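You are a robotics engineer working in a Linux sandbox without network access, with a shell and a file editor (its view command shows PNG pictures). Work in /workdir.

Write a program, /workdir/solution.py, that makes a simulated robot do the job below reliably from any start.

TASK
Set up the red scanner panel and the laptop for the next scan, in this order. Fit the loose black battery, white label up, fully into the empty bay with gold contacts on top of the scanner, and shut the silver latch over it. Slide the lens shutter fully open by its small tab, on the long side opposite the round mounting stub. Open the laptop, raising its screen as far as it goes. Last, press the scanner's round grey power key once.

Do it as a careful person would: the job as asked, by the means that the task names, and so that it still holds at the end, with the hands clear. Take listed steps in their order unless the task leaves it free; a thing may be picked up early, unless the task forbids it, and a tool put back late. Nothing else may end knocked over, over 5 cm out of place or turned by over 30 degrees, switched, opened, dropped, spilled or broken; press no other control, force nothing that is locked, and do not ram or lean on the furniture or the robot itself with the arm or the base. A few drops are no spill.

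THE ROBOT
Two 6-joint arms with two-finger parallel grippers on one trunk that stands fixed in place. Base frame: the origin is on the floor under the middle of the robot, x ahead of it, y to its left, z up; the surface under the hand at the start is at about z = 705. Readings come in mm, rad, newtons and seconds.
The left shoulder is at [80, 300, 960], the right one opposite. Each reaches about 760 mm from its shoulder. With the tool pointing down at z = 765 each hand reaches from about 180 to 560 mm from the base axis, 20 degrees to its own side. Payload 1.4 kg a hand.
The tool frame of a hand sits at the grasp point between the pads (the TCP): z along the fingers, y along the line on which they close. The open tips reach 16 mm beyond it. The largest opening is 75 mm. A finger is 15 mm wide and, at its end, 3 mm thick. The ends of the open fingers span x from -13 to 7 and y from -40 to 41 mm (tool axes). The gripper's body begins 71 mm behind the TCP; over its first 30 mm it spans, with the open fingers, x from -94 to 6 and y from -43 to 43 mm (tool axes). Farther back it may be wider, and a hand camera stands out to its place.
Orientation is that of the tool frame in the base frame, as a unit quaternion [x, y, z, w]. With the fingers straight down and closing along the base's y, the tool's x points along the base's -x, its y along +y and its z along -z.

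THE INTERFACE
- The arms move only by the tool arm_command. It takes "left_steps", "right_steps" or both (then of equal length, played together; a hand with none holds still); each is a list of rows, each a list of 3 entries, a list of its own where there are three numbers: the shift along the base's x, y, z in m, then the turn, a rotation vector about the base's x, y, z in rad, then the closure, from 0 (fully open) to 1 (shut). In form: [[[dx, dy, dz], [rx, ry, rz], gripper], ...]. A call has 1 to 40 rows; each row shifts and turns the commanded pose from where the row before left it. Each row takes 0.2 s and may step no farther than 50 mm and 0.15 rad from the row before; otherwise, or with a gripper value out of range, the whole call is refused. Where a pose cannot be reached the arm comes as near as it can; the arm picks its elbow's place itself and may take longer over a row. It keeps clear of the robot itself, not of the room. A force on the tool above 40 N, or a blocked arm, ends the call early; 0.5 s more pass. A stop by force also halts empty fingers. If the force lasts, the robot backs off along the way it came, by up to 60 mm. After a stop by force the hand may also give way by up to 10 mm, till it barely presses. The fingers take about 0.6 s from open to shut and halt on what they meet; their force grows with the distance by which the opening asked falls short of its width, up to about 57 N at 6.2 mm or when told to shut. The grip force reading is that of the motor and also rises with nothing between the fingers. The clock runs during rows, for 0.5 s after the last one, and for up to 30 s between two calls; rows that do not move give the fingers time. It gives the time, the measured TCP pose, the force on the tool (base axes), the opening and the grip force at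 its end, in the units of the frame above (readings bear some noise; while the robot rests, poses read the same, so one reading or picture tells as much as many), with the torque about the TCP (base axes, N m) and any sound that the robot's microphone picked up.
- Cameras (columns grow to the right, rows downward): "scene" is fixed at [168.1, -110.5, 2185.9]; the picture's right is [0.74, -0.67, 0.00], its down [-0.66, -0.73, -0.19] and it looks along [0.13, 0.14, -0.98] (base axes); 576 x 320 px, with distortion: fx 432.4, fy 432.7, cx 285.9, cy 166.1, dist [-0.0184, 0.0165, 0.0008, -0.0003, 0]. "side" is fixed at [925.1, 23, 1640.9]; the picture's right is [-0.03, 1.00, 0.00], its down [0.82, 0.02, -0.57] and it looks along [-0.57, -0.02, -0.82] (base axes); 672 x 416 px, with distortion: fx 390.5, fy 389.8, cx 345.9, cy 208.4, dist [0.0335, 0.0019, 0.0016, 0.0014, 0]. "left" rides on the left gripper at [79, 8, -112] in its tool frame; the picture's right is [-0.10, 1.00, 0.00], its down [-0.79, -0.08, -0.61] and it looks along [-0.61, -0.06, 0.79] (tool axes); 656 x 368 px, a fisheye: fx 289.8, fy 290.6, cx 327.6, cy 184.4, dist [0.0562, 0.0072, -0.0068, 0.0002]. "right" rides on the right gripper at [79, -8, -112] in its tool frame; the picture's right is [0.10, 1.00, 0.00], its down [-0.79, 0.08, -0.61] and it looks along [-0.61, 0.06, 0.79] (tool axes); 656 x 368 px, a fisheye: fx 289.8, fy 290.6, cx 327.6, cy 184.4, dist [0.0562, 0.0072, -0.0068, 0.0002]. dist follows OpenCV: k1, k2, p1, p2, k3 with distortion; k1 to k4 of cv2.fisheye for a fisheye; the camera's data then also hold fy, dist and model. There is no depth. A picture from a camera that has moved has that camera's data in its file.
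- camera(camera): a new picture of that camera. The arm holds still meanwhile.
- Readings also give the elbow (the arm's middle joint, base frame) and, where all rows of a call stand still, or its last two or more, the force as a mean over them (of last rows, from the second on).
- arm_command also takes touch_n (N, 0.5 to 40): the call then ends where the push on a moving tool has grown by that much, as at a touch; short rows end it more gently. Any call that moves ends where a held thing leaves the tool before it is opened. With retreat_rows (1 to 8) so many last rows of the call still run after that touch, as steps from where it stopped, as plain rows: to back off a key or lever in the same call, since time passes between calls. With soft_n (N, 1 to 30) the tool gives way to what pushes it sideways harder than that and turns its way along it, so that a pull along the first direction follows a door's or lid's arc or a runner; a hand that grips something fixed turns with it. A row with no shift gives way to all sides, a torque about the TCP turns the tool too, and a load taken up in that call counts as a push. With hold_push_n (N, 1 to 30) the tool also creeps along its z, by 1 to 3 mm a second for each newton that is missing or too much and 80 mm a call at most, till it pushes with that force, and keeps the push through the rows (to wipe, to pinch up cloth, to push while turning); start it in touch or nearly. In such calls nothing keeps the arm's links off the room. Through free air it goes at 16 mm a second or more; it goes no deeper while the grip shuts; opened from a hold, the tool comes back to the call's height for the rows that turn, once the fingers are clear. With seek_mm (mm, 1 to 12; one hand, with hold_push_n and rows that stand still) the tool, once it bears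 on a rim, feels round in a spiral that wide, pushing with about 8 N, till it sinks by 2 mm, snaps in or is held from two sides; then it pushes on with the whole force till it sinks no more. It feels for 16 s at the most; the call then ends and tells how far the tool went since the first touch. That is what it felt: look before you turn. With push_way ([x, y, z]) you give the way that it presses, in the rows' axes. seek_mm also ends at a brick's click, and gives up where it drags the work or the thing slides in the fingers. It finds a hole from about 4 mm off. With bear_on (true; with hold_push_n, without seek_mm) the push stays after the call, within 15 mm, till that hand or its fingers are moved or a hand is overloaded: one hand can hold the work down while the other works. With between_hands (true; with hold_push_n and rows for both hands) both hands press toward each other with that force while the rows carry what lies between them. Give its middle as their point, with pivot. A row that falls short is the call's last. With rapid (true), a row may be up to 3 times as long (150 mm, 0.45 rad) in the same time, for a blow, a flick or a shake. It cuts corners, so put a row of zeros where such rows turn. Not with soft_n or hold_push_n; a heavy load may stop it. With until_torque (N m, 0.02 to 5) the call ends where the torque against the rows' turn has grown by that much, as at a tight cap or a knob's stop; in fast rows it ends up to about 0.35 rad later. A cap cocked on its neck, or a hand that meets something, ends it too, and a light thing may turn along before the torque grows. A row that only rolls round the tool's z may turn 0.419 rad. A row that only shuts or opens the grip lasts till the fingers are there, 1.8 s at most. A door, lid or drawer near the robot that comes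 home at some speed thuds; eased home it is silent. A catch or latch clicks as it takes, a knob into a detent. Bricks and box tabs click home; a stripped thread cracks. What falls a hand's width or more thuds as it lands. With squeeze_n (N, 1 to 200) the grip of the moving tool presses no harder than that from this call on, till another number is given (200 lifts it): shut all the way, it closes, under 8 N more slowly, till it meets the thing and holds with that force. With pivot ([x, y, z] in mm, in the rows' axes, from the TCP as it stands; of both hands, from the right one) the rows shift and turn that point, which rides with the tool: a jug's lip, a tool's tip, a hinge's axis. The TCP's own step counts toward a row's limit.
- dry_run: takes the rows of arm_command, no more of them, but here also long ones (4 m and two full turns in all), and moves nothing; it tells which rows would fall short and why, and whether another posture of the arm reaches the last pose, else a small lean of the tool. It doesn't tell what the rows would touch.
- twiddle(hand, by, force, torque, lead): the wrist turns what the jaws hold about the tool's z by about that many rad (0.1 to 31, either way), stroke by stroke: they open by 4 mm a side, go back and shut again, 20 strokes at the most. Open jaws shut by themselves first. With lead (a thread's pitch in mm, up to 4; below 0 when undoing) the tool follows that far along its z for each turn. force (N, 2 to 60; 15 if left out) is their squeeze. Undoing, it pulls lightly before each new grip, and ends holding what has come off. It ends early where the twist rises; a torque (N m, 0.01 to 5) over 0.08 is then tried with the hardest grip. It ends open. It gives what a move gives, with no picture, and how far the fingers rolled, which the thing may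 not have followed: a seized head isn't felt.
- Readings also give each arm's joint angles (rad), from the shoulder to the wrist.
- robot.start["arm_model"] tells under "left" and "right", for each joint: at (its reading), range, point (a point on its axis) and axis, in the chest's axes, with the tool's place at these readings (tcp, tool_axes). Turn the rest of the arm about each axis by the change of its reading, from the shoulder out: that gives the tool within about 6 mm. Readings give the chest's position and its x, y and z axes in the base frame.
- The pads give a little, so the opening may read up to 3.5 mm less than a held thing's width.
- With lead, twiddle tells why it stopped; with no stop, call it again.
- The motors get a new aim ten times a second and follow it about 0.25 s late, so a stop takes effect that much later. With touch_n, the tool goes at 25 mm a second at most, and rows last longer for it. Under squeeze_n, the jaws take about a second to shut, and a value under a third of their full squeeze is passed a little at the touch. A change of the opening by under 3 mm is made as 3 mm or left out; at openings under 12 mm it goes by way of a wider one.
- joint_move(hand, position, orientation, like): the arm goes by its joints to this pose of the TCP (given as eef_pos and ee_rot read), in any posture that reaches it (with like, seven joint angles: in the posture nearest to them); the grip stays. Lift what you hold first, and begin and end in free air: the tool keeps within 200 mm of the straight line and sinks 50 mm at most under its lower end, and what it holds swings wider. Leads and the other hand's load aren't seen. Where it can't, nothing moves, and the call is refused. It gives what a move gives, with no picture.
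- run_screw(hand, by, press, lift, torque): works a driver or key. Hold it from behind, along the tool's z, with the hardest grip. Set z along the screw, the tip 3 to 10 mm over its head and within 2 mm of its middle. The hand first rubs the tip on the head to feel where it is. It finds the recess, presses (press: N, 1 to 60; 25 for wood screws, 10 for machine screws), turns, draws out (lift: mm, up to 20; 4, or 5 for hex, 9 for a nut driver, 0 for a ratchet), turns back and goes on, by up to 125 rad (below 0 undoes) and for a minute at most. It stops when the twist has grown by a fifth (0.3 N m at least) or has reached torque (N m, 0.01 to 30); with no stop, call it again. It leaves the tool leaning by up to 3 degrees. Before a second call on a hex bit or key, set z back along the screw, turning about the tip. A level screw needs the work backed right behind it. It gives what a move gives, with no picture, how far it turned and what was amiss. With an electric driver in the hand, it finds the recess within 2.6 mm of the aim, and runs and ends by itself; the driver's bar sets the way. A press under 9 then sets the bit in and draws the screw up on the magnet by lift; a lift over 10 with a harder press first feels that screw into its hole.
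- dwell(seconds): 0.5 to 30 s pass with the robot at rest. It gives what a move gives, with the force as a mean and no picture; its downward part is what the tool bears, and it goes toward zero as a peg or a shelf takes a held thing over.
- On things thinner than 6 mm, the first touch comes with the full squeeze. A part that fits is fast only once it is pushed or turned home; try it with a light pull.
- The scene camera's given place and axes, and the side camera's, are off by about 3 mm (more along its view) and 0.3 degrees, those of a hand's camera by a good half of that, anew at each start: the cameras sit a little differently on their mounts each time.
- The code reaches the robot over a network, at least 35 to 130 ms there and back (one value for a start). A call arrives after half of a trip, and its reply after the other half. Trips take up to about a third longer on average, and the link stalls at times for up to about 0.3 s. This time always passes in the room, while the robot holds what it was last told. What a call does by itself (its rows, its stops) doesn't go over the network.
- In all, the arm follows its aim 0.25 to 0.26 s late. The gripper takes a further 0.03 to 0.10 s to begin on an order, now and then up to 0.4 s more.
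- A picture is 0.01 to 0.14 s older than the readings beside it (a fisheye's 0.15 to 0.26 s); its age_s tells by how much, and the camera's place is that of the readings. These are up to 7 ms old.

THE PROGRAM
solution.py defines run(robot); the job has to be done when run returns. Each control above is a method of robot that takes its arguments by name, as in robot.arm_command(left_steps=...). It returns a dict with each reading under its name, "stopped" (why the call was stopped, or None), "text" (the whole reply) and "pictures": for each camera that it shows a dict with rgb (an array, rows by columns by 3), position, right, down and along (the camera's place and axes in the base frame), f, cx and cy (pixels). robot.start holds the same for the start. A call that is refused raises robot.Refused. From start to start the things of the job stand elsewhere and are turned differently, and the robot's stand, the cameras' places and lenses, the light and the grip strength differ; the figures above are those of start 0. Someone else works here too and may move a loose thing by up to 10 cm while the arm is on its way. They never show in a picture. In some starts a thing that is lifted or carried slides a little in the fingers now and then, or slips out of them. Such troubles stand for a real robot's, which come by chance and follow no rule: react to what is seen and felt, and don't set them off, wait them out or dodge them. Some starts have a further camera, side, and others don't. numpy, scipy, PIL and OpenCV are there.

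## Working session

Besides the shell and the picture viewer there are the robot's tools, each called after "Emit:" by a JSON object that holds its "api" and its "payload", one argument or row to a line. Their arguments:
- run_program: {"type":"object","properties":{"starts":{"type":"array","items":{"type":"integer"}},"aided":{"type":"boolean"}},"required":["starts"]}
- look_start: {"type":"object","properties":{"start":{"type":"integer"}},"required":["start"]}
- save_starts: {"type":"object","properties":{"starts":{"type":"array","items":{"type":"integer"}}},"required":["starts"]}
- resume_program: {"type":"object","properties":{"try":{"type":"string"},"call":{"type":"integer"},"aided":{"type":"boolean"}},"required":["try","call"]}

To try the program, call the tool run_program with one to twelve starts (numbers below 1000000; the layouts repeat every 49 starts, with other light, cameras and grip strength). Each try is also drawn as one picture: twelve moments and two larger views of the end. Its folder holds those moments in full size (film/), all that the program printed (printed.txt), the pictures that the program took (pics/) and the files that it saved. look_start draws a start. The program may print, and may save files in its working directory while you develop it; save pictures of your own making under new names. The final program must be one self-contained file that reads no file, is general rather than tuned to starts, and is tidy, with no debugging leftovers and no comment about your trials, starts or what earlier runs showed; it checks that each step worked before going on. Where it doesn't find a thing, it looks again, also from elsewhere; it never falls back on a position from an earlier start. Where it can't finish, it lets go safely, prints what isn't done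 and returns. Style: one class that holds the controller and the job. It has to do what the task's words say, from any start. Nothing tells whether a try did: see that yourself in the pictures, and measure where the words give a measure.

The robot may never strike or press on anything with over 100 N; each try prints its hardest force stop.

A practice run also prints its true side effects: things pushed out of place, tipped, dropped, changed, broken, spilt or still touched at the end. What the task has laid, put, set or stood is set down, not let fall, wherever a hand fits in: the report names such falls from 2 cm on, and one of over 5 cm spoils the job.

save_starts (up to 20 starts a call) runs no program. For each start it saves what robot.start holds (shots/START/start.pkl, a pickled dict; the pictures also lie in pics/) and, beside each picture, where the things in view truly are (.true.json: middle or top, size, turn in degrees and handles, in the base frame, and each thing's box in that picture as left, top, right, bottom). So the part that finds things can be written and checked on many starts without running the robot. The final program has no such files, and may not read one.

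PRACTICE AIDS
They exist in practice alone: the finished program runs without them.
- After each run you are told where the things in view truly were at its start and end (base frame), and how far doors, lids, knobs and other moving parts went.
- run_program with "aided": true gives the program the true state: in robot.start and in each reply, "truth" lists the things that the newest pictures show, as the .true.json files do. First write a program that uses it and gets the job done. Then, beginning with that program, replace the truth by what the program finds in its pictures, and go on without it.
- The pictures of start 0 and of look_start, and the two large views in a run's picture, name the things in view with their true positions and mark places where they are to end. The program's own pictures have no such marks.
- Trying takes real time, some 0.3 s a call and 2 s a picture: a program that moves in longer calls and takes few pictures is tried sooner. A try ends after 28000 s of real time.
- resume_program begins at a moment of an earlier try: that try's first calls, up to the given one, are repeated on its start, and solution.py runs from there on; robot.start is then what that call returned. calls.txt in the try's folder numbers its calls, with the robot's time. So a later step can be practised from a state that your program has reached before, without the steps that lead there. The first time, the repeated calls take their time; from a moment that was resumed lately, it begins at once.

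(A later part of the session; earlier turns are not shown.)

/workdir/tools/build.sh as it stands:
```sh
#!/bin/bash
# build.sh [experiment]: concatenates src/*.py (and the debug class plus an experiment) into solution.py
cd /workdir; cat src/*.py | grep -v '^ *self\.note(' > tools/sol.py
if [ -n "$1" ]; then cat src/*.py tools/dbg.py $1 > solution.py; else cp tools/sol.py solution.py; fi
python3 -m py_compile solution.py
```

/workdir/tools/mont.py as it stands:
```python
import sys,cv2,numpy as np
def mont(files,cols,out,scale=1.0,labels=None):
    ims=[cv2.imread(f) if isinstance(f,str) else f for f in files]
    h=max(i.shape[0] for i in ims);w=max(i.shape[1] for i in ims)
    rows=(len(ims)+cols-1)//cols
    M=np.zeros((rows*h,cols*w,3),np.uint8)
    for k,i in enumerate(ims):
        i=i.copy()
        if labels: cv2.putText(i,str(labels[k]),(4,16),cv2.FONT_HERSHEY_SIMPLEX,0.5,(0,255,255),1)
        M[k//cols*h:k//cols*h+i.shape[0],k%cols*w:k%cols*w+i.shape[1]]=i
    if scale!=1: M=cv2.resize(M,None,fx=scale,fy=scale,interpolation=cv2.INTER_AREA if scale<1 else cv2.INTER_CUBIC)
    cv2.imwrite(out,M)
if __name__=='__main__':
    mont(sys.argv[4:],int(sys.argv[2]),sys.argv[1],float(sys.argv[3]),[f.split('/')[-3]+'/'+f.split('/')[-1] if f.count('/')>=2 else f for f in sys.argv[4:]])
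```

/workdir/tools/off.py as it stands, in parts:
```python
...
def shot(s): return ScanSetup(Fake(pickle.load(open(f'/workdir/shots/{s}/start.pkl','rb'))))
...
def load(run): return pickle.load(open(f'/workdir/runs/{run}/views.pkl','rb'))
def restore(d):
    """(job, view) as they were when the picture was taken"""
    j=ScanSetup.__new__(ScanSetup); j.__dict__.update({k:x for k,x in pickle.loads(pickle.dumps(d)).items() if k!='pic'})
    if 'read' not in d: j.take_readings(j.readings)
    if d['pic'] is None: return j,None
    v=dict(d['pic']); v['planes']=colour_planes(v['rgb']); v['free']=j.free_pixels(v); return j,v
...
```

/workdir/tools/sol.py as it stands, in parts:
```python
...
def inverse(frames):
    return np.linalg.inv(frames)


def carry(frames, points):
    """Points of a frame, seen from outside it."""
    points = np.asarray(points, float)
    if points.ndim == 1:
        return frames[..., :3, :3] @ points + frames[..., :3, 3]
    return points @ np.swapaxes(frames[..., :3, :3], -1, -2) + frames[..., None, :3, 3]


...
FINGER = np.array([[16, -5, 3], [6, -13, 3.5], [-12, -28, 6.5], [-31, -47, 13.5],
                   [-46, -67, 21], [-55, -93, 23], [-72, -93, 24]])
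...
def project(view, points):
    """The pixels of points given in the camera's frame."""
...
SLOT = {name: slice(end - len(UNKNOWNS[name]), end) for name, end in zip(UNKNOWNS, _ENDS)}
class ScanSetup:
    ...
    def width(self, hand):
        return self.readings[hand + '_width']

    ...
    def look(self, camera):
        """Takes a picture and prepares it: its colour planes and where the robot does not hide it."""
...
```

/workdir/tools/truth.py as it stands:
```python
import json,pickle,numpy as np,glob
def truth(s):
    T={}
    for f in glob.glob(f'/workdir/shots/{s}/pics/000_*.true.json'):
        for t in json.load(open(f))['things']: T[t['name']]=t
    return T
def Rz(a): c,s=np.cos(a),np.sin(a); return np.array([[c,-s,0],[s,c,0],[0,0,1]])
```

```bash
cd /workdir && cat src/30_filter.py src/50_find.py
```

```text
class ScanSetup:
    """The controller of both arms and the job that it does."""

    def __init__(self, robot):
        self.robot = robot
        self.heard = ''
        self.take_readings(robot.start)
        self.fixed_cameras = [name for name in ('scene', 'side') if name in robot.start['pictures']]
        self.state = np.zeros(_ENDS[-1])
        self.spread = np.diag(np.concatenate(list(UNKNOWNS.values())) ** 2)
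        self.state[SLOT['lid']] = 30 * DEG
        self.anchor = {}
        self.home = {}
        self.done, self.useless = [], []
        self.grasp_cost = GRASP_COST.copy()
        self.holder, self.taken_from = 'room', None
        self.face, self.key_touched = None, False
        self.calibrated = set()
        self.lens = {}
        self.aim = {hand: self.read_joints(hand) for hand in SIDE}
        self.trail = {hand: np.zeros(6) for hand in SIDE}
        self.closure = {hand: 0.0 for hand in SIDE}
        self.last_seen = dict(self.aim)
        self.random = np.random.default_rng(0)

    # ------------------------------------------------------------------ what is known

    def read_joints(self, hand):
        return self.read[hand]

    def take_readings(self, readings):
        """Keeps a reply, and the joint angles that agree best with both its angles and its tool poses."""
        self.readings, self.read = readings, {}
        for hand in SIDE:
            q = np.delete(np.array(readings[hand + '_joint angles'], float), 2)
            slopes, error = tip_slopes(hand, q), readings[hand + '_eef_pos'] - forward(hand, q)[:3, 3]
            self.read[hand] = q + slopes @ np.linalg.solve(slopes.T @ slopes + 300 ** 2 * np.eye(3), error)
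        self.heard += str(readings.get('heard') or '')

    def arm_error(self, hand, state=None):
        state = self.state if state is None else state
        return state[..., SLOT[hand]] + state[..., SLOT[hand + ' play']]

    def joints(self, hand):
        """The joint angles as they truly are."""
        return self.read_joints(hand) + self.arm_error(hand)

    def tool(self, hand):
        return forward(hand, self.joints(hand))

    def width(self, hand):
        return self.readings[hand + '_width']

    def value(self, name):
        return self.state[SLOT[name]][0]

    def frames(self, state=None):
        """The frames of the hands and of all things found so far."""
        state = self.state if state is None else state
        frames = {hand: forward(hand, self.read_joints(hand) + self.arm_error(hand, state)) for hand in SIDE}
        frames['room'] = np.eye(4)
        for name in ('scanner', 'laptop', 'battery'):
            if name in self.anchor:
                parent = frames[self.holder if name == 'battery' else 'room']
                frames[name] = parent @ self.anchor[name] @ twist(state[..., SLOT[name]])
        latch, shutter, lid = (state[..., SLOT[name].start] for name in ('latch', 'shutter', 'lid'))
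        if 'scanner' in frames:
            frames['latch'] = frames['scanner'] @ LATCH_PIVOT @ turn('z', latch)
            frames['shutter'] = frames['scanner'] @ shift(y=shutter)
        if 'laptop' in frames:
            frames['lid'] = frames['laptop'] @ HINGE @ turn('x', -lid)
        return frames

    def frame(self, name):
        return self.frames()[name]

    def assume(self, name, value, spread):
        """Sets a part of the state anew, with the given uncertainty."""
        slot = SLOT[name]
        self.state[slot] = value
        self.spread[slot, :] = self.spread[:, slot] = 0
        self.spread[slot, slot] = np.diag(np.atleast_1d(spread) ** 2.0)

    def place(self, name, pose, spread, holder='room'):
        """Takes a thing to be at the pose; the battery may ride on a hand or on the scanner."""
        if name == 'battery':
            self.holder = holder
        self.anchor[name] = inverse(self.frame(holder)) @ pose
        self.assume(name, 0, spread)

    @contextmanager
    def supposing(self, name, pose):
        """Takes a thing to be at the pose for the time of a plan."""
        anchor = self.anchor[name]
        self.anchor[name] = pose @ inverse(twist(self.state[SLOT[name]]))
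        yield
        self.anchor[name] = anchor

    def riders(self, name):
        """The frames that move with a thing."""
        return RIDERS[name] + ('battery',) * (self.holder == name)

    def doubt(self, name, spread):
        """Makes a part of the state less certain."""
        self.spread[SLOT[name], SLOT[name]] += np.diag(np.atleast_1d(spread) ** 2.0)

    # ------------------------------------------------------------------------- seeing

    def look(self, camera):
        """Takes a picture and prepares it: its colour planes and where the robot does not hide it."""
        view = dict(self.robot.camera(camera=camera)['pictures'][camera], name=camera)
        given = at(view['position'])
        given[:3, :3] = Rotation.from_matrix(np.array([view['right'], view['down'], view['along']]).T).as_matrix()
        if camera not in self.lens:
            self.lens[camera] = inverse(forward(camera, self.read_joints(camera))) @ given if camera in SIDE else given
        for hand in SIDE:
            slot, moved = SLOT[hand + ' play'], np.abs(self.read_joints(hand) - self.last_seen[hand]).sum()
            kept = np.exp(-moved / 0.8 - 0.02)
            self.state[slot] *= kept
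            self.spread[slot, :] *= kept
            self.spread[:, slot] *= kept
            self.doubt(hand + ' play', PLAY * np.sqrt(1 - kept ** 2))
            self.last_seen[hand] = self.read_joints(hand)
        view['planes'] = colour_planes(view['rgb'])
        view['free'] = self.free_pixels(view)
        return view

    def camera_frame(self, view, state=None, frames=None):
        state = self.state if state is None else state
        parent = (frames or self.frames(state))[view['name'] if view['name'] in SIDE else 'room']
        return parent @ self.lens[view['name']] @ twist(state[..., SLOT[view['name'] + ' mount']])

    def free_pixels(self, view):
        """1 where the picture is not covered by the robot's arms or by the lens's dark corners."""
        hidden = np.zeros(view['rgb'].shape[:2], np.uint8)
        to_camera = inverse(self.camera_frame(view))
        for hand in SIDE:
            frames = arm_frames(hand, self.joints(hand))
            if hand == view['name']:
                half = self.width(hand) / 2
                blocks = [[[x, side * (half + y), z] for z, back, thick in pair for x in (7, back) for y in (0, thick)]
                          for pair in zip(FINGER, FINGER[1:]) for side in (1, -1)]
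                blocks += [np.column_stack(grid((7, -60), (y, y + 8), (-63, -110))) for y in range(-48, 48, 8)]
                for block in blocks:
                    corners = project(view, carry(to_camera @ frames[-1], block))
                    cv2.fillConvexPoly(hidden, cv2.convexHull(np.int32(np.round(corners))), 1)
            else:
                balls = np.vstack([finger_balls(self.width(hand)), HAND_BALLS])
                balls[:, :3] = carry(frames[-1], balls[:, :3])
                balls = np.vstack([balls, np.column_stack([link_centres(frames), LINK_RADII])])
                centres = carry(to_camera, balls[:, :3])
                for pixel, centre, radius in zip(project(view, centres), centres, balls[:, 3] + 10):
                    if centre[2] > radius:
                        cv2.circle(hidden, np.int32(np.round(pixel)).tolist(),
                                   int(view['f'] * radius / norm(centre)), 1, -1)
        rows, columns = np.indices(hidden.shape)
        if view['model'] == 'fisheye':
            hidden[np.hypot(columns - view['cx'], rows - view['cy']) > 1.125 * view['f']] = 1
        hidden[[0, -1]] = hidden[:, [0, -1]] = 1
        size = 11 if view['name'] in SIDE else 5
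        return np.float32(1 - cv2.dilate(hidden, np.ones((size, size), np.uint8)))

    def in_sight(self, eye, points, frames, ignore=()):
        """Whether no known thing stands between the eye and each point."""
        clear = np.ones(np.broadcast(eye, points).shape[:-1], bool)
        for part, name, low, high in PARTS:
            if name in frames and name not in ignore:
                inside = inverse(frames[name])
                clear &= ~box_crossed(carry(inside, eye), carry(inside, points), low, high)
        return clear

    def edge_pixels(self, view, edges, state, offset=0):
        frames = self.frames(state)
        to_camera = inverse(self.camera_frame(view, state, frames))
        points, local = edges['point'] + offset, np.zeros(state.shape[:-1] + (len(edges), 3))
        for name in set(edges['frame']):
            mine = edges['frame'] == name
            local[..., mine, :] = carry(to_camera @ frames[name], points[mine])
        return project(view, local)

    def visible_edges(self, view, edges, state):
        """Those of the edges that the picture should show, their pixels, normals and pixels per mm."""
        frames = self.frames(state)
        eye = self.camera_frame(view, state, frames)[:3, 3]
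        points, towards = np.zeros((2, len(edges), 3))
        for name in set(edges['frame']):
            mine = edges['frame'] == name
            points[mine] = carry(frames[name], edges['point'][mine])
            towards[mine] = carry(inverse(frames[name]), eye) - edges['point'][mine]
        pixels = self.edge_pixels(view, edges, state)
        along = unit(self.edge_pixels(view, edges, state, 0.3 * edges['along']) - pixels)
        normals = along[:, ::-1] * [1, -1]
        bounding = edges['from'] < 0
        outside = self.edge_pixels(view, edges, state, 0.3 * (edges['out'] + edges['face'] * bounding[:, None]))
        outward = ((outside - pixels) * normals).sum(1)
        seen = (((unit(towards) * edges['face']).sum(1) > 0.06 * ~bounding) & (sample(view['free'], pixels) > 0.9)
                & ((towards * edges['out']).sum(1) * edges['from'] >= 0) & self.in_sight(eye, points, frames))
        return edges[seen], pixels[seen], (normals * np.sign(outward)[:, None])[seen], view['f'] / norm(towards[seen])

    def match(self, view, *names):
        """Fits the state to the named edges in a picture: (share of them found, their number, state, spread)."""
        model = np.concatenate([EDGES[name] for name in names])
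        values, axes = np.linalg.eigh(self.spread)
        root = (axes * np.sqrt(np.maximum(values, 0)))[:, values > 1e-14]
        step, size = np.zeros(root.shape[1]), root.shape[1]
        for widest in (40, 24, 12, 6, 3.5, 2.5, 2.5):
            state = self.state + root @ step
            edges, pixels, normals, scale = self.visible_edges(view, model, state)
            if len(edges) < 8:
                return 0.0, 0, self.state, self.spread
            moved = self.edge_pixels(view, edges, state + 1e-3 * root.T)
            slope = ((moved - pixels) * normals).sum(2).T / 1e-3
            reach = np.minimum(widest, 3 * norm(slope) + 2.5)
            offset, contrast = find_edges(view, edges['colour'], pixels, normals, reach)
            found, wanted, miss = contrast > 0.035, offset + slope @ step, offset
            for _ in range(6):
                weight = found / (0.8 + 0.6 * scale) ** 2 / (1 + (miss / np.maximum(reach / 4, 0.8)) ** 2)
                stiffness = np.eye(size) + slope.T @ (slope * weight[:, None])
                step = np.linalg.solve(stiffness, slope.T @ (weight * wanted))
                miss = wanted - slope @ step
        good = found & (np.abs(miss) < 1.2 + 0.3 * scale)
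        share = good.mean() if step @ step < 60 else 0.0
        return share, int(good.sum()), self.state + root @ step, root @ np.linalg.solve(stiffness, root.T)

    def correct(self, view, *names, share=0.6, least=14):
        """Corrects the state by the named edges if the picture shows them about where they are expected."""
        found, count, state, spread = self.match(view, *names)
        if found < share or count < least:
            return False
        self.state, self.spread = state, spread
        return True

    def scan(self, view, name, values, spread, *edges):
        """Tries the values for a moving part and keeps the one whose edges fit best; False if none fits."""
        before, fits = (self.state.copy(), self.spread.copy()), []
        for value in values:
            self.assume(name, value, spread)
            fits.append(self.match(view, *edges))
            self.state, self.spread = before[0].copy(), before[1].copy()
        share, count, state, spread = max(fits, key=lambda fit: fit[0] * fit[1])
        if share < 0.75 or count < 30:
            return False
        self.state, self.spread = state, spread
        return True

    def measure(self, view, name, values):
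        """Sets a metal part, which may look light or dark, to the value at which its edges stand out most."""
        scores = []
        for value in values:
            self.assume(name, value, values[1] - values[0])
            _, pixels, normals, _ = self.visible_edges(view, EDGES[name], self.state)
            sides = pixels + normals * np.array([-1.3, 1.3])[:, None, None]
            light, red = (sample(view['planes'][colour], sides) for colour in (LIGHT, RED))
            contrast = np.hypot(np.diff(light, axis=0), np.diff(red, axis=0)) / (light.sum(0) + 0.2)
            scores.append(np.minimum(contrast, 0.25).sum() / (len(pixels) + 5))
        self.assume(name, values[np.argmax(scores)], values[1] - values[0])
        return self.value(name)

    def may_lie(self, points, face):
        """Whether the battery could lie at the points: on the scanner, or beside it and in front of the laptop.

        A tipped battery is not looked for on the scanner's strip, which is as dark as it is.
        """
        frames = self.frames()
        gaps = {part: box_distance(carry(inverse(frames[name]), points - 10 * UP), np.subtract(low, 20 * UP), high)
                for part, name, low, high in PARTS if name in ('scanner', 'laptop')}
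        beside = (np.min(list(gaps.values()), 0) > 12) & (carry(inverse(frames['laptop']), points)[..., 1] < -150)
        on_top = (gaps['scanner'] == 0) & (gaps['strip'] > 12)
        if face == 'label':
            on_top = np.minimum(gaps['scanner'], gaps['strip']) == 0
        return np.where(points[..., 2] > TABLE + 55, on_top, beside & (points[..., 0] > 150))

    def search(self, view, look, marks, centre, radius, step, yaws, floor, count):
        """The poses within radius of centre at which a thing's marks agree best with the picture, with their scores."""
        pad = int(max(norm(m[:, :2]).max() for m in marks.values()) / step) + 2
        size = 2 * int(radius / step) + 1
        axis = (np.arange(size + 2 * pad) - size // 2 - pad) * step
        xs, ys = np.meshgrid(centre[0] + axis, centre[1] + axis, indexing='ij')
        camera, is_battery = self.camera_frame(view), look not in FOOTING
        things = {name: frame for name, frame in self.frames().items()
                  if name == 'room' or is_battery and name == 'scanner' and floor == TABLE}
        score = np.zeros((len(yaws), size, size), np.float32)
        for colour, points in marks.items():
            layers, blur = {}, 0.35 * step * view['f'] / norm(camera[:3, 3] - [*centre, floor])
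            plane = cv2.GaussianBlur(view['planes'][colour], (0, 0), blur)
            for z in set(points[:, 2]):
                world = np.stack([xs, ys, np.full_like(xs, floor + z)], -1).reshape(-1, 3)
                pixels = project(view, carry(inverse(camera), world))
                free = (sample(view['free'], pixels) > 0.9) & self.in_sight(camera[:3, 3], world, things)
                seen = sample(plane, pixels) * free
                layers[z] = np.float32(np.stack([free, seen, seen ** 2]).reshape((3,) + xs.shape))
            for k, yaw in enumerate(yaws):
                sums = np.zeros((2, 3, size, size), np.float32)
                cells = np.int32(np.round(carry(turn('z', yaw), points[:, :3])[:, :2] / step)) + pad
                for (i, j), (z, much) in zip(cells, points[:, 2:]):
                    sums[int(much)] += layers[z][:, i:i + size, j:j + size]
                total = sums.sum(0)
                number = total[0] + 1e-3
                means = sums[:, 1] / (sums[:, 0] + 1e-3)
                variance = np.maximum(total[2] / number - (total[1] / number) ** 2, 0)
                agreement = (means[1] - means[0]) * np.sqrt(sums[0, 0] * sums[1, 0] / (variance + 0.04 ** 2)) / number
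                score[k] += agreement * np.minimum(number / (0.7 * len(points)), 1) / len(marks)
        if is_battery:
            score *= self.may_lie(np.stack([xs, ys, np.full_like(xs, floor)], -1)[pad:-pad, pad:-pad], look)
        best = []
        for _ in range(count):
            k, i, j = np.unravel_index(score.argmax(), score.shape)
            best.append((float(score[k, i, j]), shift(xs[i + pad, 0], ys[0, j + pad], floor) @ turn('z', yaws[k])))
            near = 6
            score[np.abs(wrap(yaws - yaws[k])) < 35 * DEG, max(i - near, 0):i + near, max(j - near, 0):j + near] = -1
        return best

    # ------------------------------------------------------------------ finding things

    def detect(self, view, look, centre=(650, 150), radius=560, floor=TABLE, least=16, strict=0.0):
        """Searches a picture for a thing, or a face of the battery, on the floor height within radius of centre."""
        name, flat = EDGES[look]['frame'][0], [3, 3 if look == 'label' else 5, 0.5, 0.005, 0.005, 0.1]
        marks, step, yaws, spread, count, enough = {
            'scanner': (SCANNER_MARKS, 10, range(0, 360, 6), [8, 8, 1, 0, 0, 0.06], 4, 2.15),
            'laptop': (laptop_marks(self.value('lid')), 12, range(0, 360, 6), [15, 15, 1, 0, 0, 0.08], 1, 2.1),
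            'label': (LABEL_MARKS, 3.5, range(0, 180, 10), flat, 4, 2.45),
            'back': (block_marks(19, 30), 3.5, range(0, 180, 10), flat, 3, 2.4),
            'flank': (block_marks(15, 38), 3.5, range(0, 180, 10), flat, 3, 2.4)}[look]
        yaws = np.array(yaws) * DEG
        if name != 'battery' and name in self.anchor:
            yaws = yaws[np.abs(wrap(yaws - heading(self.frame(name)))) < 60 * DEG]
        before, results = (self.state.copy(), self.spread.copy(), dict(self.anchor), self.holder), []
        for score, pose in self.search(view, look, marks, centre, radius, step, yaws, floor, count):
            self.place(name, pose, spread)
            self.forget_camera_link(view, name)
            share, found, state, new_spread = self.match(view, look)
            if found >= least and score + 2 * share > enough + strict:
                results.append((score + 2 * share, (state, new_spread, dict(self.anchor), self.holder)))
            self.state, self.spread = before[0].copy(), before[1].copy()
        self.state, self.spread, self.anchor, self.holder = max(results, key=lambda r: r[0])[1] if results else before
        return bool(results)

    def forget_camera_link(self, view, name):
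        """A thing that a camera has just found shares that camera's error: move the two together."""
        slot = SLOT[name]
        values, axes = np.linalg.eigh(self.spread)
        root = axes * np.sqrt(np.maximum(values, 0))
        camera, thing = self.camera_frame(view), self.frame(name)
        moved = inverse(thing) @ self.camera_frame(view, self.state + 1e-3 * root.T) @ inverse(camera) @ thing / 1e-3
        ray = carry(inverse(thing), camera[:3, 3])
        root[slot][:2] += (moved[:, :2, 3] - moved[:, 2:3, 3] * ray[:2] / ray[2]).T
        root[slot][5] += moved[:, 1, 0]
        self.spread = root @ root.T

    def inspect(self, points, towards=UP, distances=(230, 270), hands=SIDE, shun=None):
        """A picture of the points by a hand camera, taken from about the direction towards."""
        points = np.atleast_2d(points)
        middle, turns = points.mean(0), leaning((0, 20, 40, 60, 80), 30)
        poses = np.concatenate([at(middle) @ turns @ at(-carry(CAMERA, distance * unit(np.array([0, -0.3, 1]))))
                                for distance in distances])
        eyes = carry(poses, CAMERA[:3, 3])
        right, down, _ = np.moveaxis(unit(carry(inverse(poses @ CAMERA), points)), -1, 0)
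        shown = ((np.abs(right) < 0.8) & (np.abs(down) < 0.52) & (down < np.maximum(np.abs(right) - 0.25, 0))
                 & self.in_sight(eyes[:, None], points, self.frames()))
        cost = 25 * angle_between(eyes - middle, towards) + norm(eyes - middle) / 30 - 40 * shown.mean(1)
        if shun is not None:
            cost += 20 * np.exp(-norm(eyes - shun) / 60)
        best = (-np.inf, None, None)
        for hand in hands:
            way = np.nan_to_num(norm((backward(hand, poses) - self.joints(hand)) * JOINT_LEVER))
            score = self.rate(hand, poses[:, None], self.width(hand), margin=25) - cost - way / 80
            score += 6 * self.is_out(hand)
            if score.max() > best[0]:
                best = score.max(), hand, poses[score.argmax()]
        if best[1] is None:
            raise RuntimeError('no hand can get a view')
        self.travel(*best[1:])
        return self.look(best[1])

    def survey(self):
        """Takes the hands up and out of the way, and finds the scanner and the laptop."""
        for hand in filter(self.is_out, SIDE):
            self.move(hand, shift(z=max(995 - self.tool(hand)[2, 3], 5)) @ self.tool(hand), pace=40, still=0)
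            self.play(hand, [PARK])
        for name in [name for name in ('scanner', 'laptop') if not self.see_fixed(name)]:
            if not any(self.detect(self.inspect(point, distances=(400, 450)), name, point[:2], 400) for point in LOOKOUTS):
                raise RuntimeError(f'the {name} is not to be seen')
        return True

    def see_fixed(self, name):
        """Corrects the place of the scanner or the laptop by the fixed cameras, or else searches their pictures."""
        views = [self.look(camera) for camera in self.fixed_cameras]
        if name in self.anchor and sum(self.correct(view, name, share=0.72, least=18) for view in views):
            return True
        around = (self.frame(name)[:2, 3], 200) if name in self.anchor else ()
        return any(self.detect(view, name, *around) for view in views)

    def calibrate(self, hand):
        """Learns an arm's errors from a picture of the scanner before that arm first goes near anything."""
        if hand not in self.calibrated:
            corners = np.column_stack(grid((-45, 110), (-130, 0, 130), [75]))
            next(self.scanner_views(corners, distances=(255, 295), hands=[hand], least=35))
            self.calibrated.add(hand)

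    def confirmed(self, plan):
        """Makes a plan, and makes it anew if the errors of its arm have yet to be learnt."""
        while found := plan():
            if found[0] in self.calibrated:
                return found
            self.calibrate(found[0])
        raise RuntimeError('the scanner is out of reach')

    def scanner_views(self, points, towards=UP, distances=(190, 230), hands=SIDE, least=20):
        """Pictures of points of the scanner, each from a new place, that have corrected the scanner's place."""
        eye = None
        for _ in range(4):
            scanner = self.frame('scanner')
            view = self.inspect(carry(scanner, points), scanner[:3, :3] @ towards, distances, hands, eye)
            eye = self.camera_frame(view)[:3, 3]
            if (self.correct(view, 'scanner', share=0.68, least=least)
                    or self.detect(view, 'scanner', scanner[:2, 3], 160, least=45)):
                yield view
            else:
                self.see_fixed('scanner')
        raise RuntimeError('the scanner is not where it was seen')

    def check_scanner(self, hand):
        """Corrects the scanner's place by a hand that is about to touch it; ends the move if it is not there."""
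        view = self.look(hand)
        if (not self.correct(view, 'scanner', share=0.62, least=18)
                and len(self.visible_edges(view, EDGES['scanner'], self.state)[0]) > 35):
            self.calibrated.discard(hand)
            raise RuntimeError('the scanner is not where it was seen')
        return view
```

```bash
cd /workdir && cat src/75_laptop.py src/80_drag.py src/90_job.py; cat tools/off.py
```

```text
    # ------------------------------------------------------------------------- laptop

    def see_laptop(self):
        """Measures the laptop from where a hand camera sees the whole screen; tries other views if it does not."""
        eye, known = None, (self.state.copy(), self.spread.copy(), dict(self.anchor))
        for angle in (self.value('lid'), self.value('lid'), 25 * DEG, 75 * DEG):
            self.assume('lid', angle, 3 * DEG)
            lid = self.frame('lid')
            way = -lid[:3, 2] - self.frame('laptop')[:3, 1]
            way[2] = max(way[2], 0)
            view = self.inspect(carry(lid, EDGES['screen']['point'][::4] - 2 * UP), way, (380, 460, 540), shun=eye)
            eye = self.camera_frame(view)[:3, 3]
            if self.see_fixed('laptop') and self.scan(view, 'lid', np.arange(12, 136, 6) * DEG, 3 * DEG, 'screen'):
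                return
            self.state, self.spread, self.anchor = known[0].copy(), known[1].copy(), dict(known[2])
        raise RuntimeError('the laptop is not to be seen')

    def lid_strokes(self, angles):
        """Ways to push the lid through the angles: poses in the laptop's frame, and scores by hand, way and angle."""
        laptop, lids = self.frame('laptop'), HINGE @ turn('x', -angles)
        turns = turn('z', -heading(laptop)) @ leaning((50, 65, 75, 85, 95), 30)
        turns = turns[turns[:, 1, 2] > 0.35]
        spots = np.column_stack(grid(np.linspace(-186, 186, 7), (-242, -210, -170, -135, -110, -88), [-3.5]))
        poses = np.concatenate([touching(carry(lids, spot), lids[:, :3, 2], turns) for spot in spots])
        slant = angle_between(poses[..., :3, 2], lids[:, :3, 2])
        force = lid_moment(angles) / np.repeat(-spots[:, 1], len(turns))[:, None]
        scores = np.full((len(SIDE),) + force.shape, -np.inf)
        for side, hand in enumerate(SIDE):
            rows = np.arange(len(poses))
            for k, way in enumerate(lid_ways(angles) @ laptop[:3, :3].T):
                rows = rows[(slant[rows, k] < 78 * DEG) & (force[rows, k] < 12)]
                paths = laptop @ at(np.outer((0, -25) if k == 0 else [0], lids[k, :3, 2])) @ poses[rows, k, None]
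                scores[side, rows, k] = self.rate(hand, paths, 0, ('lid',), {'lid': laptop @ lids[k]}, 2,
                                                  force[rows, k, None, None] * way) - 6 * slant[rows, k] - force[rows, k]
                rows = rows[np.isfinite(scores[side, rows, k])]
        return poses, np.minimum.accumulate(scores, -1)

    def lid_within_reach(self):
        """Whether both the next and the last stretch of the lid's way can be pushed."""
        now, end = self.value('lid'), LID_STOP + 3 * DEG
        return all(np.isfinite(self.lid_strokes(np.linspace(*stretch, 2))[1][..., -1].max())
                   for stretch in ((end, max(now, 115 * DEG)), (now, min(now + 15 * DEG, end))))

    def reach_lid(self):
        """Brings the lid within reach by sliding the laptop, or the scanner if that has been slid into the way."""
        if 'scanner' in self.home and not self.lid_within_reach():
            with self.supposing('scanner', self.home['scanner']):
                in_the_way = self.lid_within_reach()
            if in_the_way:
                self.bring_within_reach('scanner', self.plan_key, self.lid_within_reach)
        self.bring_within_reach('laptop', self.lid_within_reach)

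    def raise_lid(self):
        """Pushes the lid from inside as far as one stroke can; True if that stroke was aimed beyond the stop."""
        now, end = self.value('lid'), LID_STOP + 3 * DEG
        angles = np.linspace(now, end, int(abs(end - now) / (5 * DEG)) + 2)
        poses, scores = self.lid_strokes(angles)
        scores += 40 * angles + 10 * (angles == end) + [[[3 * self.is_out(hand)]] for hand in SIDE]
        scores[..., 0] = -np.inf
        if not np.isfinite(scores.max()):
            raise RuntimeError('the lid is out of reach')
        side, index, last = np.unravel_index(scores.argmax(), scores.shape)
        hand, path, angles = list(SIDE)[side], poses[index, :last + 1], angles[:last + 1]
        self.note('stroke %s %s %s' % (hand, np.round(angles[[0, -1]] / DEG), self.rel(HINGE @ turn('x', -angles[0]), path[0] @ TIP)), None)
        hover = at(-25 * turn('x', -now)[:3, 2]) @ path[0]
        self.calibrate(hand)
        self.travel(hand, self.frame('laptop') @ hover, 0)
        laptop, first = self.frame('laptop'), (inverse(HINGE) @ path[0] @ TIP)[1:3, 3]
        self.settle(hand, laptop @ hover, 4, 2)
        load = lid_moment(now) / norm(first)
        self.push(hand, laptop @ path, lid_ways(angles) @ laptop[:3, :3].T, load + 5, 1.2 * load)
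        tip = self.tool(hand) @ TIP
        self.relax(hand)
        self.doubt('laptop', [6, 6, 0, 0, 0, 0.03])
        self.see_fixed('laptop')
        tip = (inverse(self.frame('laptop') @ HINGE) @ tip)[1:3, 3]
        self.assume('lid', now + np.arctan2(*tip) - np.arctan2(*first), 3 * DEG)
        self.note('lid by tip %.1f' % (self.value('lid') / DEG), None)
        self.move(hand, at(-30 * self.frame('lid')[:3, 2]) @ self.tool(hand))
        return angles[-1] == end

    def open_laptop(self):
        """Raises the lid, stroke by stroke, till it is seen at its stop, or near it after strokes aimed beyond it."""
        pushed_home = 0
        for _ in range(9):
            self.see_laptop()
            self.note('lid %.1f laptop %s' % (self.value('lid') / DEG, self.rel(np.eye(4), self.frame('laptop') @ shift(-30.3, -137.65))), None)
            if self.value('lid') > LID_STOP - min(1 + 2 * pushed_home, 7) * DEG:
                self.put_back('laptop')
                return True
            self.reach_lid()
            pushed_home = pushed_home + 1 if self.raise_lid() else 0
        return False

    # ------------------------------------------------- sliding the scanner or the laptop

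    def pinches(self, name):
        """Where a hand can take hold of a thing, in its frame: (point, directions, tool poses, opening, parts).

        The shutter's tab is moved only in ways that keep it against its stop, unless its turn has come.
        """
        if name == 'laptop':
            swivel, flip = grid(np.arange(-45, 46, 15) * DEG, (0, np.pi))
            turns = turn('z', swivel) @ turn('x', -np.pi / 2) @ turn('z', flip)
            edges = HINGE @ turn('x', -self.value('lid')) @ shift(np.array([-180, -120, 0, 120, 180]), -254, 2.5)
            return [(edge[:3, 3], range(-135, -44, 15), edge @ turns, 50, ('lid',))
                    for edge in edges if self.value('lid') < 45 * DEG]
        pitch, flip = grid(np.arange(20, 61, 10) * DEG, (0, np.pi))
        turns = turn('y', pitch) @ turn('z', flip) @ DOWN
        stub, tab = np.array([-105, 0, 36]), np.array([126, 11 + self.value('shutter'), 40])
        is_next, is_open = self.value('latch') > LATCH_SHUT / 2, self.value('shutter') > SHUTTER_TRAVEL / 2
        ways = range(30, 151, 15) if is_open else range(-60, 21 if is_next else -19, 10)
        return [(stub, range(132, 229, 12), at(stub) @ turn('z', np.pi) @ turns, OPEN, ('stub',)),
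                (tab, ways, touching(tab, -EAST[None], turns)[:, 0], 32, ('tab', 'scanner', 'rail'))]

    def walls(self, name):
        """Where the shut tips can push a thing, well away from its corners; as in pinches.

        A low lid is in the way of the hand. The shutter's plate, which would slide, covers its side but for one end.
        """
        any_way = (-14, 0, 14)
        if name == 'laptop' and self.value('lid') < 60 * DEG:
            return []
        if name == 'laptop':
            spots = [((x, -284, 20), 90, any_way) for x in range(-120, 121, 60)] + [((-204, -245, 20), 0, any_way)]
            spots += [((172 * end, -284, 20), 90, np.add(any_way, 14 * end)) for end in (-1, 1)]
            spots += [((204, y, 20), 180, any_way) for y in (-235, -140, -45)]
        else:
            spots = [((123, -136 if self.value('shutter') > SHUTTER_TRAVEL / 2 else 134, 42), 180, any_way)]
            spots += [((-68, y, 40), 0, any_way) for y in (-120, -65, 65, 120)] + [((-121, 0, 38), 0, range(-21, 22, 7))]
            spots += [((x, 160 * end, 40), -90 * end, any_way) for x in (-20, 25, 75) for end in (-1, 1)]
        turns, holds = leaning((20, 35, 50, 65), 30), []
        for point, inward, slants in spots:
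            way = turn('z', inward * DEG)[None, :3, 0]
            poses = touching(np.array(point), way, turns[turns[:, :3, 2] @ way[0] > 0.25])[:, 0]
            holds.append((np.array(point), np.add(inward, slants), poses, 0, ('scanner', 'strip', 'stub', 'rail', 'base')))
        return holds

    def strokes(self, name, holds, worst):
        """The free strokes that leave a thing less far out of place than worst, the best first."""
        here, strokes = self.frame(name), []
        home = self.home.get(name, here)
        for hold in holds:
            for direction in np.array(hold[1]) * DEG:
                path, force = slid(name, hold[0], direction, 26)
                gaps, away = self.room_around(name, here @ path), displacement(name, home, here @ path)
                free = (np.minimum.accumulate(gaps) > min(gaps[0], 15) - 2) & (away < worst) & (np.abs(heading(path)) < 41 * DEG)
                prices = away + 0.5 * self.useless.count(tuple(hold[0]))
                if name == 'scanner':
                    astray = at(hold[0]) @ turn('z', np.outer((-1, 1), np.arange(27) * 0.5 * DEG)) @ at(-hold[0])
                    prices += overhang(home, here @ path @ astray).max(0) / 15
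                strokes += [(prices[k], path[:k + 1], direction, force, hold) for k in range(2, len(path)) if free[k]]
        return [stroke[1:] for stroke in sorted(strokes, key=lambda stroke: stroke[0])]

    def plan_drag(self, name, holds, plans=(), worst=np.inf, spare=3):
        """The best stroke that a hand can make, such that the plans can be made from spare steps before its end."""
        here, frames, hopeless = self.frame(name), self.frames(), set()
        vain = np.empty((0, 1, 4, 4))
        for path, direction, force, (point, _, poses, opening, touch) in self.strokes(name, holds, worst):
            ends = here @ path[[max(-1 - spare, -len(path)), -1]]
            if (*point, direction) in hopeless or (displacement(name, vain, ends) < 0.1).any():
                continue
            way, marks = turn('z', direction)[:3, 0], path[[0, 0, 0, len(path) // 2, -1]]
            hover = poses @ shift(z=-45) if opening else at(40 * UP - 20 * way) @ poses
            paths = here @ marks @ np.stack([hover, poses if opening else at(-20 * way) @ poses] + [poses] * 3, 1)
            moved = {rider: here @ marks @ inverse(here) @ frames[rider] for rider in self.riders(name)}
            load = force * (way + 0.4 * UP * (opening > 0 and here[0, :3] @ way < 0))
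            hand, index = self.best_path(paths, 0, opening, touch=touch, moved=moved, margin=2,
                                         loads=(here @ marks)[:, :3, :3] @ load)
            if hand is None:
                hopeless.add((*point, direction))
                continue
            for end in ends:
                with self.supposing(name, end):
                    possible = all(plan() for plan in reversed(plans))
                if not possible:
                    vain = np.vstack([vain, [[end]]])
                    break
            else:
                return hand, point, hover[index], poses[index], opening, path, load
        return None

    def drag(self, name, hand, point, hover, pose, opening, path, load):
        """Takes hold of a thing, or sets the shut tips against it, slides it along the path, and finds it again."""
        self.note('drag %s %s hold %s load %s to %s' % (name, hand, self.rel(np.eye(4), pose), np.round(load, 1), self.rel(FOOTING[name][0], path[-1] @ FOOTING[name][0])), None)
        self.calibrate(hand)
        self.travel(hand, self.frame(name) @ hover, opening)
        if name == 'scanner':
            self.check_scanner(hand)
        else:
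            self.correct(self.look(hand), 'screen', share=0.8, least=30)
        here, way = self.frame(name), unit(load)
        self.home.setdefault(name, here)
        self.settle(hand, here @ hover, 3, 1)
        self.settle(hand, here @ at(-15 * way * (not opening)) @ pose, 2, 3)
        if opening:
            self.grip(hand, 0)
        if not opening or self.width(hand) > 3:
            tools = here @ path @ (inverse(here) @ self.tool(hand) if opening else pose)
            self.push(hand, tools, (here @ path)[:, :3, :3] @ way, 30, 0.8 * norm(load), level=not opening)
            self.relax(hand)
            self.place(name, here @ path[norm((tools - self.tool(hand))[:, :3, 3]).argmin()], [12, 12, 1, 0, 0, 0.1])
        if opening:
            self.grip(hand, opening)
        back = self.tool(hand) @ inverse(pose) @ hover
        self.move(hand, back if opening else at(-20 * self.frame(name)[:3, :3] @ way) @ self.tool(hand), back)
        if name == 'scanner':
            self.find_scanner_again(hand)
            if point[0] > 100:
                self.see_shutter()
        else:
            self.doubt('lid', 4 * DEG)
            self.see_laptop()
        if displacement(name, here, self.frame(name)) < 0.15:
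            self.useless.append(tuple(point))
        self.note('dragged %s; from home %s' % (self.rel(here @ FOOTING[name][0], self.frame(name) @ FOOTING[name][0]), self.rel(self.home[name] @ FOOTING[name][0], self.frame(name) @ FOOTING[name][0])), None)

    def find_scanner_again(self, hand):
        """Finds the scanner after a slide, by the fixed cameras and then from near by."""
        self.see_fixed('scanner')
        self.doubt('scanner', NUDGED)
        self.calibrated.discard(hand)
        self.calibrate(hand)

    def bring_within_reach(self, name, *plans):
        """Slides a thing, as little as is needed, till all the plans can be made, or at least the last ones.

        If it can be helped, the scanner is not slid into the way to a lid that is still to be raised.
        """
        for _ in range(3):
            if all(plan() for plan in plans):
                return
            guard = name == 'scanner' and self.value('lid') < 90 * DEG and self.lid_within_reach()
            wishes, stroke = (self.lid_within_reach,) * guard + plans, None
            while not stroke and not all(plan() for plan in wishes):
                choices = [(self.pinches(name), wishes, np.inf, spare) for spare in (3, 2, 1)]
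                choices += [(self.walls(name), wishes, self.away(name) + 1.5)]
                stroke = next(filter(None, (self.plan_drag(name, *choice) for choice in choices)), None)
                wishes = wishes[1:]
            if not stroke:
                break
            self.drag(name, *stroke)
        if not plans[-1]():
            raise RuntimeError(f'the {name} is out of reach')

    def away(self, name):
        return displacement(name, self.home[name], self.frame(name)) if name in self.home else 0.0

    def put_back(self, name):
        """Slides a thing that has been moved back to where it stood; True once it is near there."""
        for _ in range(8):
            away = self.away(name)
            stroke = away > 0.66 and self.plan_drag(name, self.walls(name) + self.pinches(name), worst=away - 0.12)
            if not stroke:
                break
            self.drag(name, *stroke)
            if 'open the shutter' in self.done and self.value('shutter') < SHUTTER_TRAVEL - 2.1:
                self.open_shutter()
        return away < 0.95

    # ---------------------------------------------------------------------------- job

    def recover(self):
        """Lets go of all, the battery on the table or the scanner, takes the hands away and looks again."""
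        for hand in filter(self.is_out, SIDE):
            self.relax(hand)
            if self.holder == hand:
                self.put_aside(hand)
            elif self.closure[hand] == 1 and self.width(hand) > 3:
                self.grip(hand, min(self.width(hand) + 20, OPEN))
            self.park(hand)
        for name in filter(self.anchor.__contains__, ('scanner', 'laptop')):
            self.see_fixed(name)

    def attempt(self, step):
        """Does a step, and begins it anew after a mishap; True once it is seen to be done."""
        for _ in range(3):
            try:
                return step()
            except (RuntimeError, self.robot.Refused) as mishap:
                print('Mishap:', mishap)
            try:
                self.recover()
            except (RuntimeError, self.robot.Refused) as mishap:
                print('Mishap:', mishap)
        return False

    def do_job(self):
        steps = {'find the scanner and the laptop': self.survey,
                 'fit the battery': self.fit_battery,
                 'shut the latch': self.shut_latch,
                 'open the shutter': self.open_shutter,
                 'open the laptop': self.open_laptop,
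                 'press the power key': self.press_power_key}
        for name, step in steps.items():
            if not self.attempt(step):
                break
            self.done.append(name)
            self.note('DONE ' + name, None)
        left = list(steps)[len(self.done):]
        left += [f'slide the {name} back to its place' for name in list(self.home)
                 if not self.attempt(lambda: self.put_back(name))]
        for hand in SIDE:
            self.attempt(lambda: self.park(hand))
        print('Not done: ' + ', '.join(left) if left else 'All is done.')


def run(robot):
    ScanSetup(robot).do_job()
import sys,pickle,time; sys.path.insert(0,'/workdir/tools')
from sol import *
import sol
from truth import truth
from mont import mont
class Fake:
    def __init__(s,start): s.start=start; s.pics=dict(start['pictures'])
    def camera(s,camera): return {'pictures':{camera:s.pics[camera]}}
def shot(s): return ScanSetup(Fake(pickle.load(open(f'/workdir/shots/{s}/start.pkl','rb'))))
def true_frames(T):
    if not isinstance(T,dict): T=truth(T)
    P=lambda t:shift(*t['centre'][:2],TABLE)@turn('z',t['yaw']*DEG)
    return dict(scanner=P(T['red scanner panel']),battery=P(T['battery pack']),laptop=P(T['laptop'])@shift(30.3,137.65))
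def diff(A,B): D=inverse(B)@A; return np.round([*D[:3,3],heading(D)/DEG],1)
def draw(j,view,names,k=1,g=0.6,crop=None):
    im=cv2.resize((255*(view['rgb'][...,::-1]/255.)**g*(0.75+0.25*view['free'][...,None])).astype(np.uint8),None,fx=k,fy=k,interpolation=cv2.INTER_CUBIC)
    for n in names:
        e,px,nn,sc=j.visible_edges(view,EDGES[n],j.state)
        if not len(e): continue
        off,c=find_edges(view,e['colour'],px,nn,np.full(len(e),2.5))
        for p,o,cc in zip(px,off,c): cv2.circle(im,np.int32(np.round(((p+.5)*k-.5)*8)).tolist(),9,(0,255,0) if cc>0.035 and abs(o)<1.5 else (255,80,0),-1,cv2.LINE_AA,3)
    return im
def load(run): return pickle.load(open(f'/workdir/runs/{run}/views.pkl','rb'))
def restore(d):
    """(job, view) as they were when the picture was taken"""
    j=ScanSetup.__new__(ScanSetup); j.__dict__.update({k:x for k,x in pickle.loads(pickle.dumps(d)).items() if k!='pic'})
    if 'read' not in d: j.take_readings(j.readings)
    if d['pic'] is None: return j,None
    v=dict(d['pic']); v['planes']=colour_planes(v['rgb']); v['free']=j.free_pixels(v); return j,v
def ortho(j,view,frame,o,ex,ey,ur,vr,k=5,g=0.45,step=10):
    us=np.arange(ur[0],ur[1],1/k); vs=np.arange(vr[1],vr[0],-1/k); U,W=np.meshgrid(us,vs)
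    P=np.array(o,float)+U[...,None]*np.array(ex,float)+W[...,None]*np.array(ey,float)
    im=cv2.remap(view['rgb'],project(view,carry(inverse(j.camera_frame(view))@frame,P.reshape(-1,3))).reshape(U.shape+(2,)).astype(np.float32),None,cv2.INTER_CUBIC)
    im=im[...,::-1].astype(np.float32); im=(255*np.clip(im/max(np.percentile(im,97),1),0,1)**g).astype(np.uint8).copy()
    for u in range(int(np.ceil(ur[0]/step))*step,int(ur[1]),step):
        x=int((u-ur[0])*k); cv2.putText(im,str(u),(x-10,im.shape[0]-4),0,0.35,(255,0,0))
        for w in range(int(np.ceil(vr[0]/step))*step,int(vr[1]),step): cv2.circle(im,(x,int((vr[1]-w)*k)),1,(0,255,0),-1)
    for w in range(int(np.ceil(vr[0]/step))*step,int(vr[1]),step): cv2.putText(im,str(w),(0,int((vr[1]-w)*k)+3),0,0.35,(255,0,0))
    return im
```

```bash
cd /workdir && tools/build.sh >/dev/null; tools/py <<'E'
from off import *
ims=[]
for run in ('056_start393','056_start436'):
    V=load(run)
    for want in (75,52,0):
        for d in V:
            if d['pic'] is None or d['pic']['name']!='right': continue
            if abs(d['readings']['right_width']-want)<3:
                j,v=restore(d); break
        else: continue
        k=2
        im=cv2.resize((255*(v['rgb'][...,::-1]/255.)**0.6).astype(np.uint8),None,fx=k,fy=k,interpolation=cv2.INTER_CUBIC)
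        half=j.width('right')/2
        to=inverse(j.lens['right'])
        for side in (1,-1):
            for z,back,thick in FINGER[:4]:
                for x in (6.5,back):
                    for y in (0,thick):
                        p=project(v,carry(to,np.array([[x,side*(half+y),z]])))[0]
                        cv2.circle(im,np.int32(np.round(((p+.5)*k-.5))).tolist(),2,(0,255,0),-1)
        ims.append(im[380:736,320:1060])
        print(run,want,j.state[SLOT['right mount']].round(3))
cv2.imwrite('/workdir/v/a.png',np.hstack([np.vstack(ims[:3]),np.vstack(ims[3:6])]) if len(ims)==6 else np.vstack(ims))
E
```

```text
056_start393 75 [-0.  0.  0.  0. -0. -0.]
056_start393 52 [ 0.278  0.76  -0.435 -0.    -0.    -0.001]
056_start393 0 [-1.371 -0.52  -1.075  0.002 -0.    -0.   ]
056_start436 75 [-0.  0.  0.  0. -0. -0.]
056_start436 0 [-0.16  -0.318  0.12   0.     0.     0.001]
```

View /workdir/v/a.png

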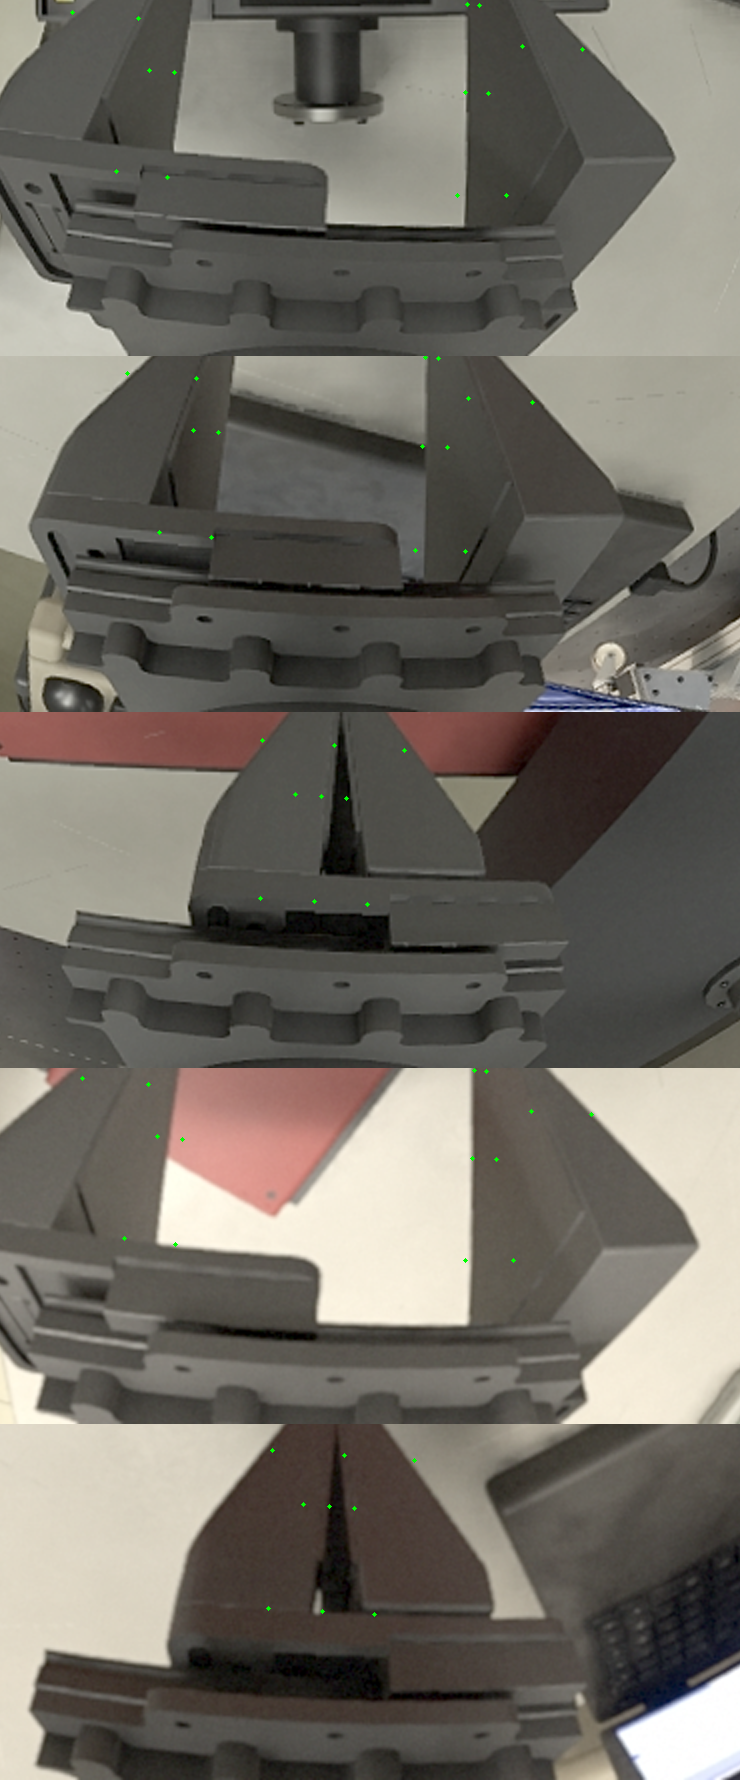

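```bash
cd /workdir && tools/py <<'E'
from off import *
ims=[]
for s,hand in ((0,'left'),(1,'right'),(8,'left'),(5,'right')):
    j=shot(s); v=j.look(hand)
    k=4
    im=cv2.resize((255*(v['rgb'][...,::-1]/255.)**0.6).astype(np.uint8),None,fx=k,fy=k,interpolation=cv2.INTER_CUBIC)
    half=j.width(hand)/2
    to=inverse(j.lens[hand])
    for side in (1,-1):
        for z,back,thick in FINGER[:4]:
            for x in (6.5,back):
                for y in (0,thick):
                    p=project(v,carry(to,np.array([[x,side*(half+y),z]])))[0]
                    cv2.circle(im,np.int32(np.round(((p+.5)*k-.5))).tolist(),2,(0,255,0),-1)
    c=project(v,carry(to,np.array([[0,0,0.]])))[0]*k
    ims.append(im[int(c[1])-150:int(c[1])+300,int(c[0])-640:int(c[0])+640])
    print(s,hand,half*2,j.lens[hand][:3,3].round(1), c/k)
cv2.imwrite('/workdir/v/a.png',np.vstack(ims))
E
```

```text
0 left 74.9 [  78.1    7.7 -112.1] [327.59387182 170.83724144]
1 right 75.0 [  80.    -8.1 -112.6] [327.94837883 173.31579791]
8 left 75.0 [  79.4    7.2 -112.1] [328.62626944 172.84307521]
5 right 74.9 [  79.4   -8.7 -112.5] [328.97647621 172.67475994]
```

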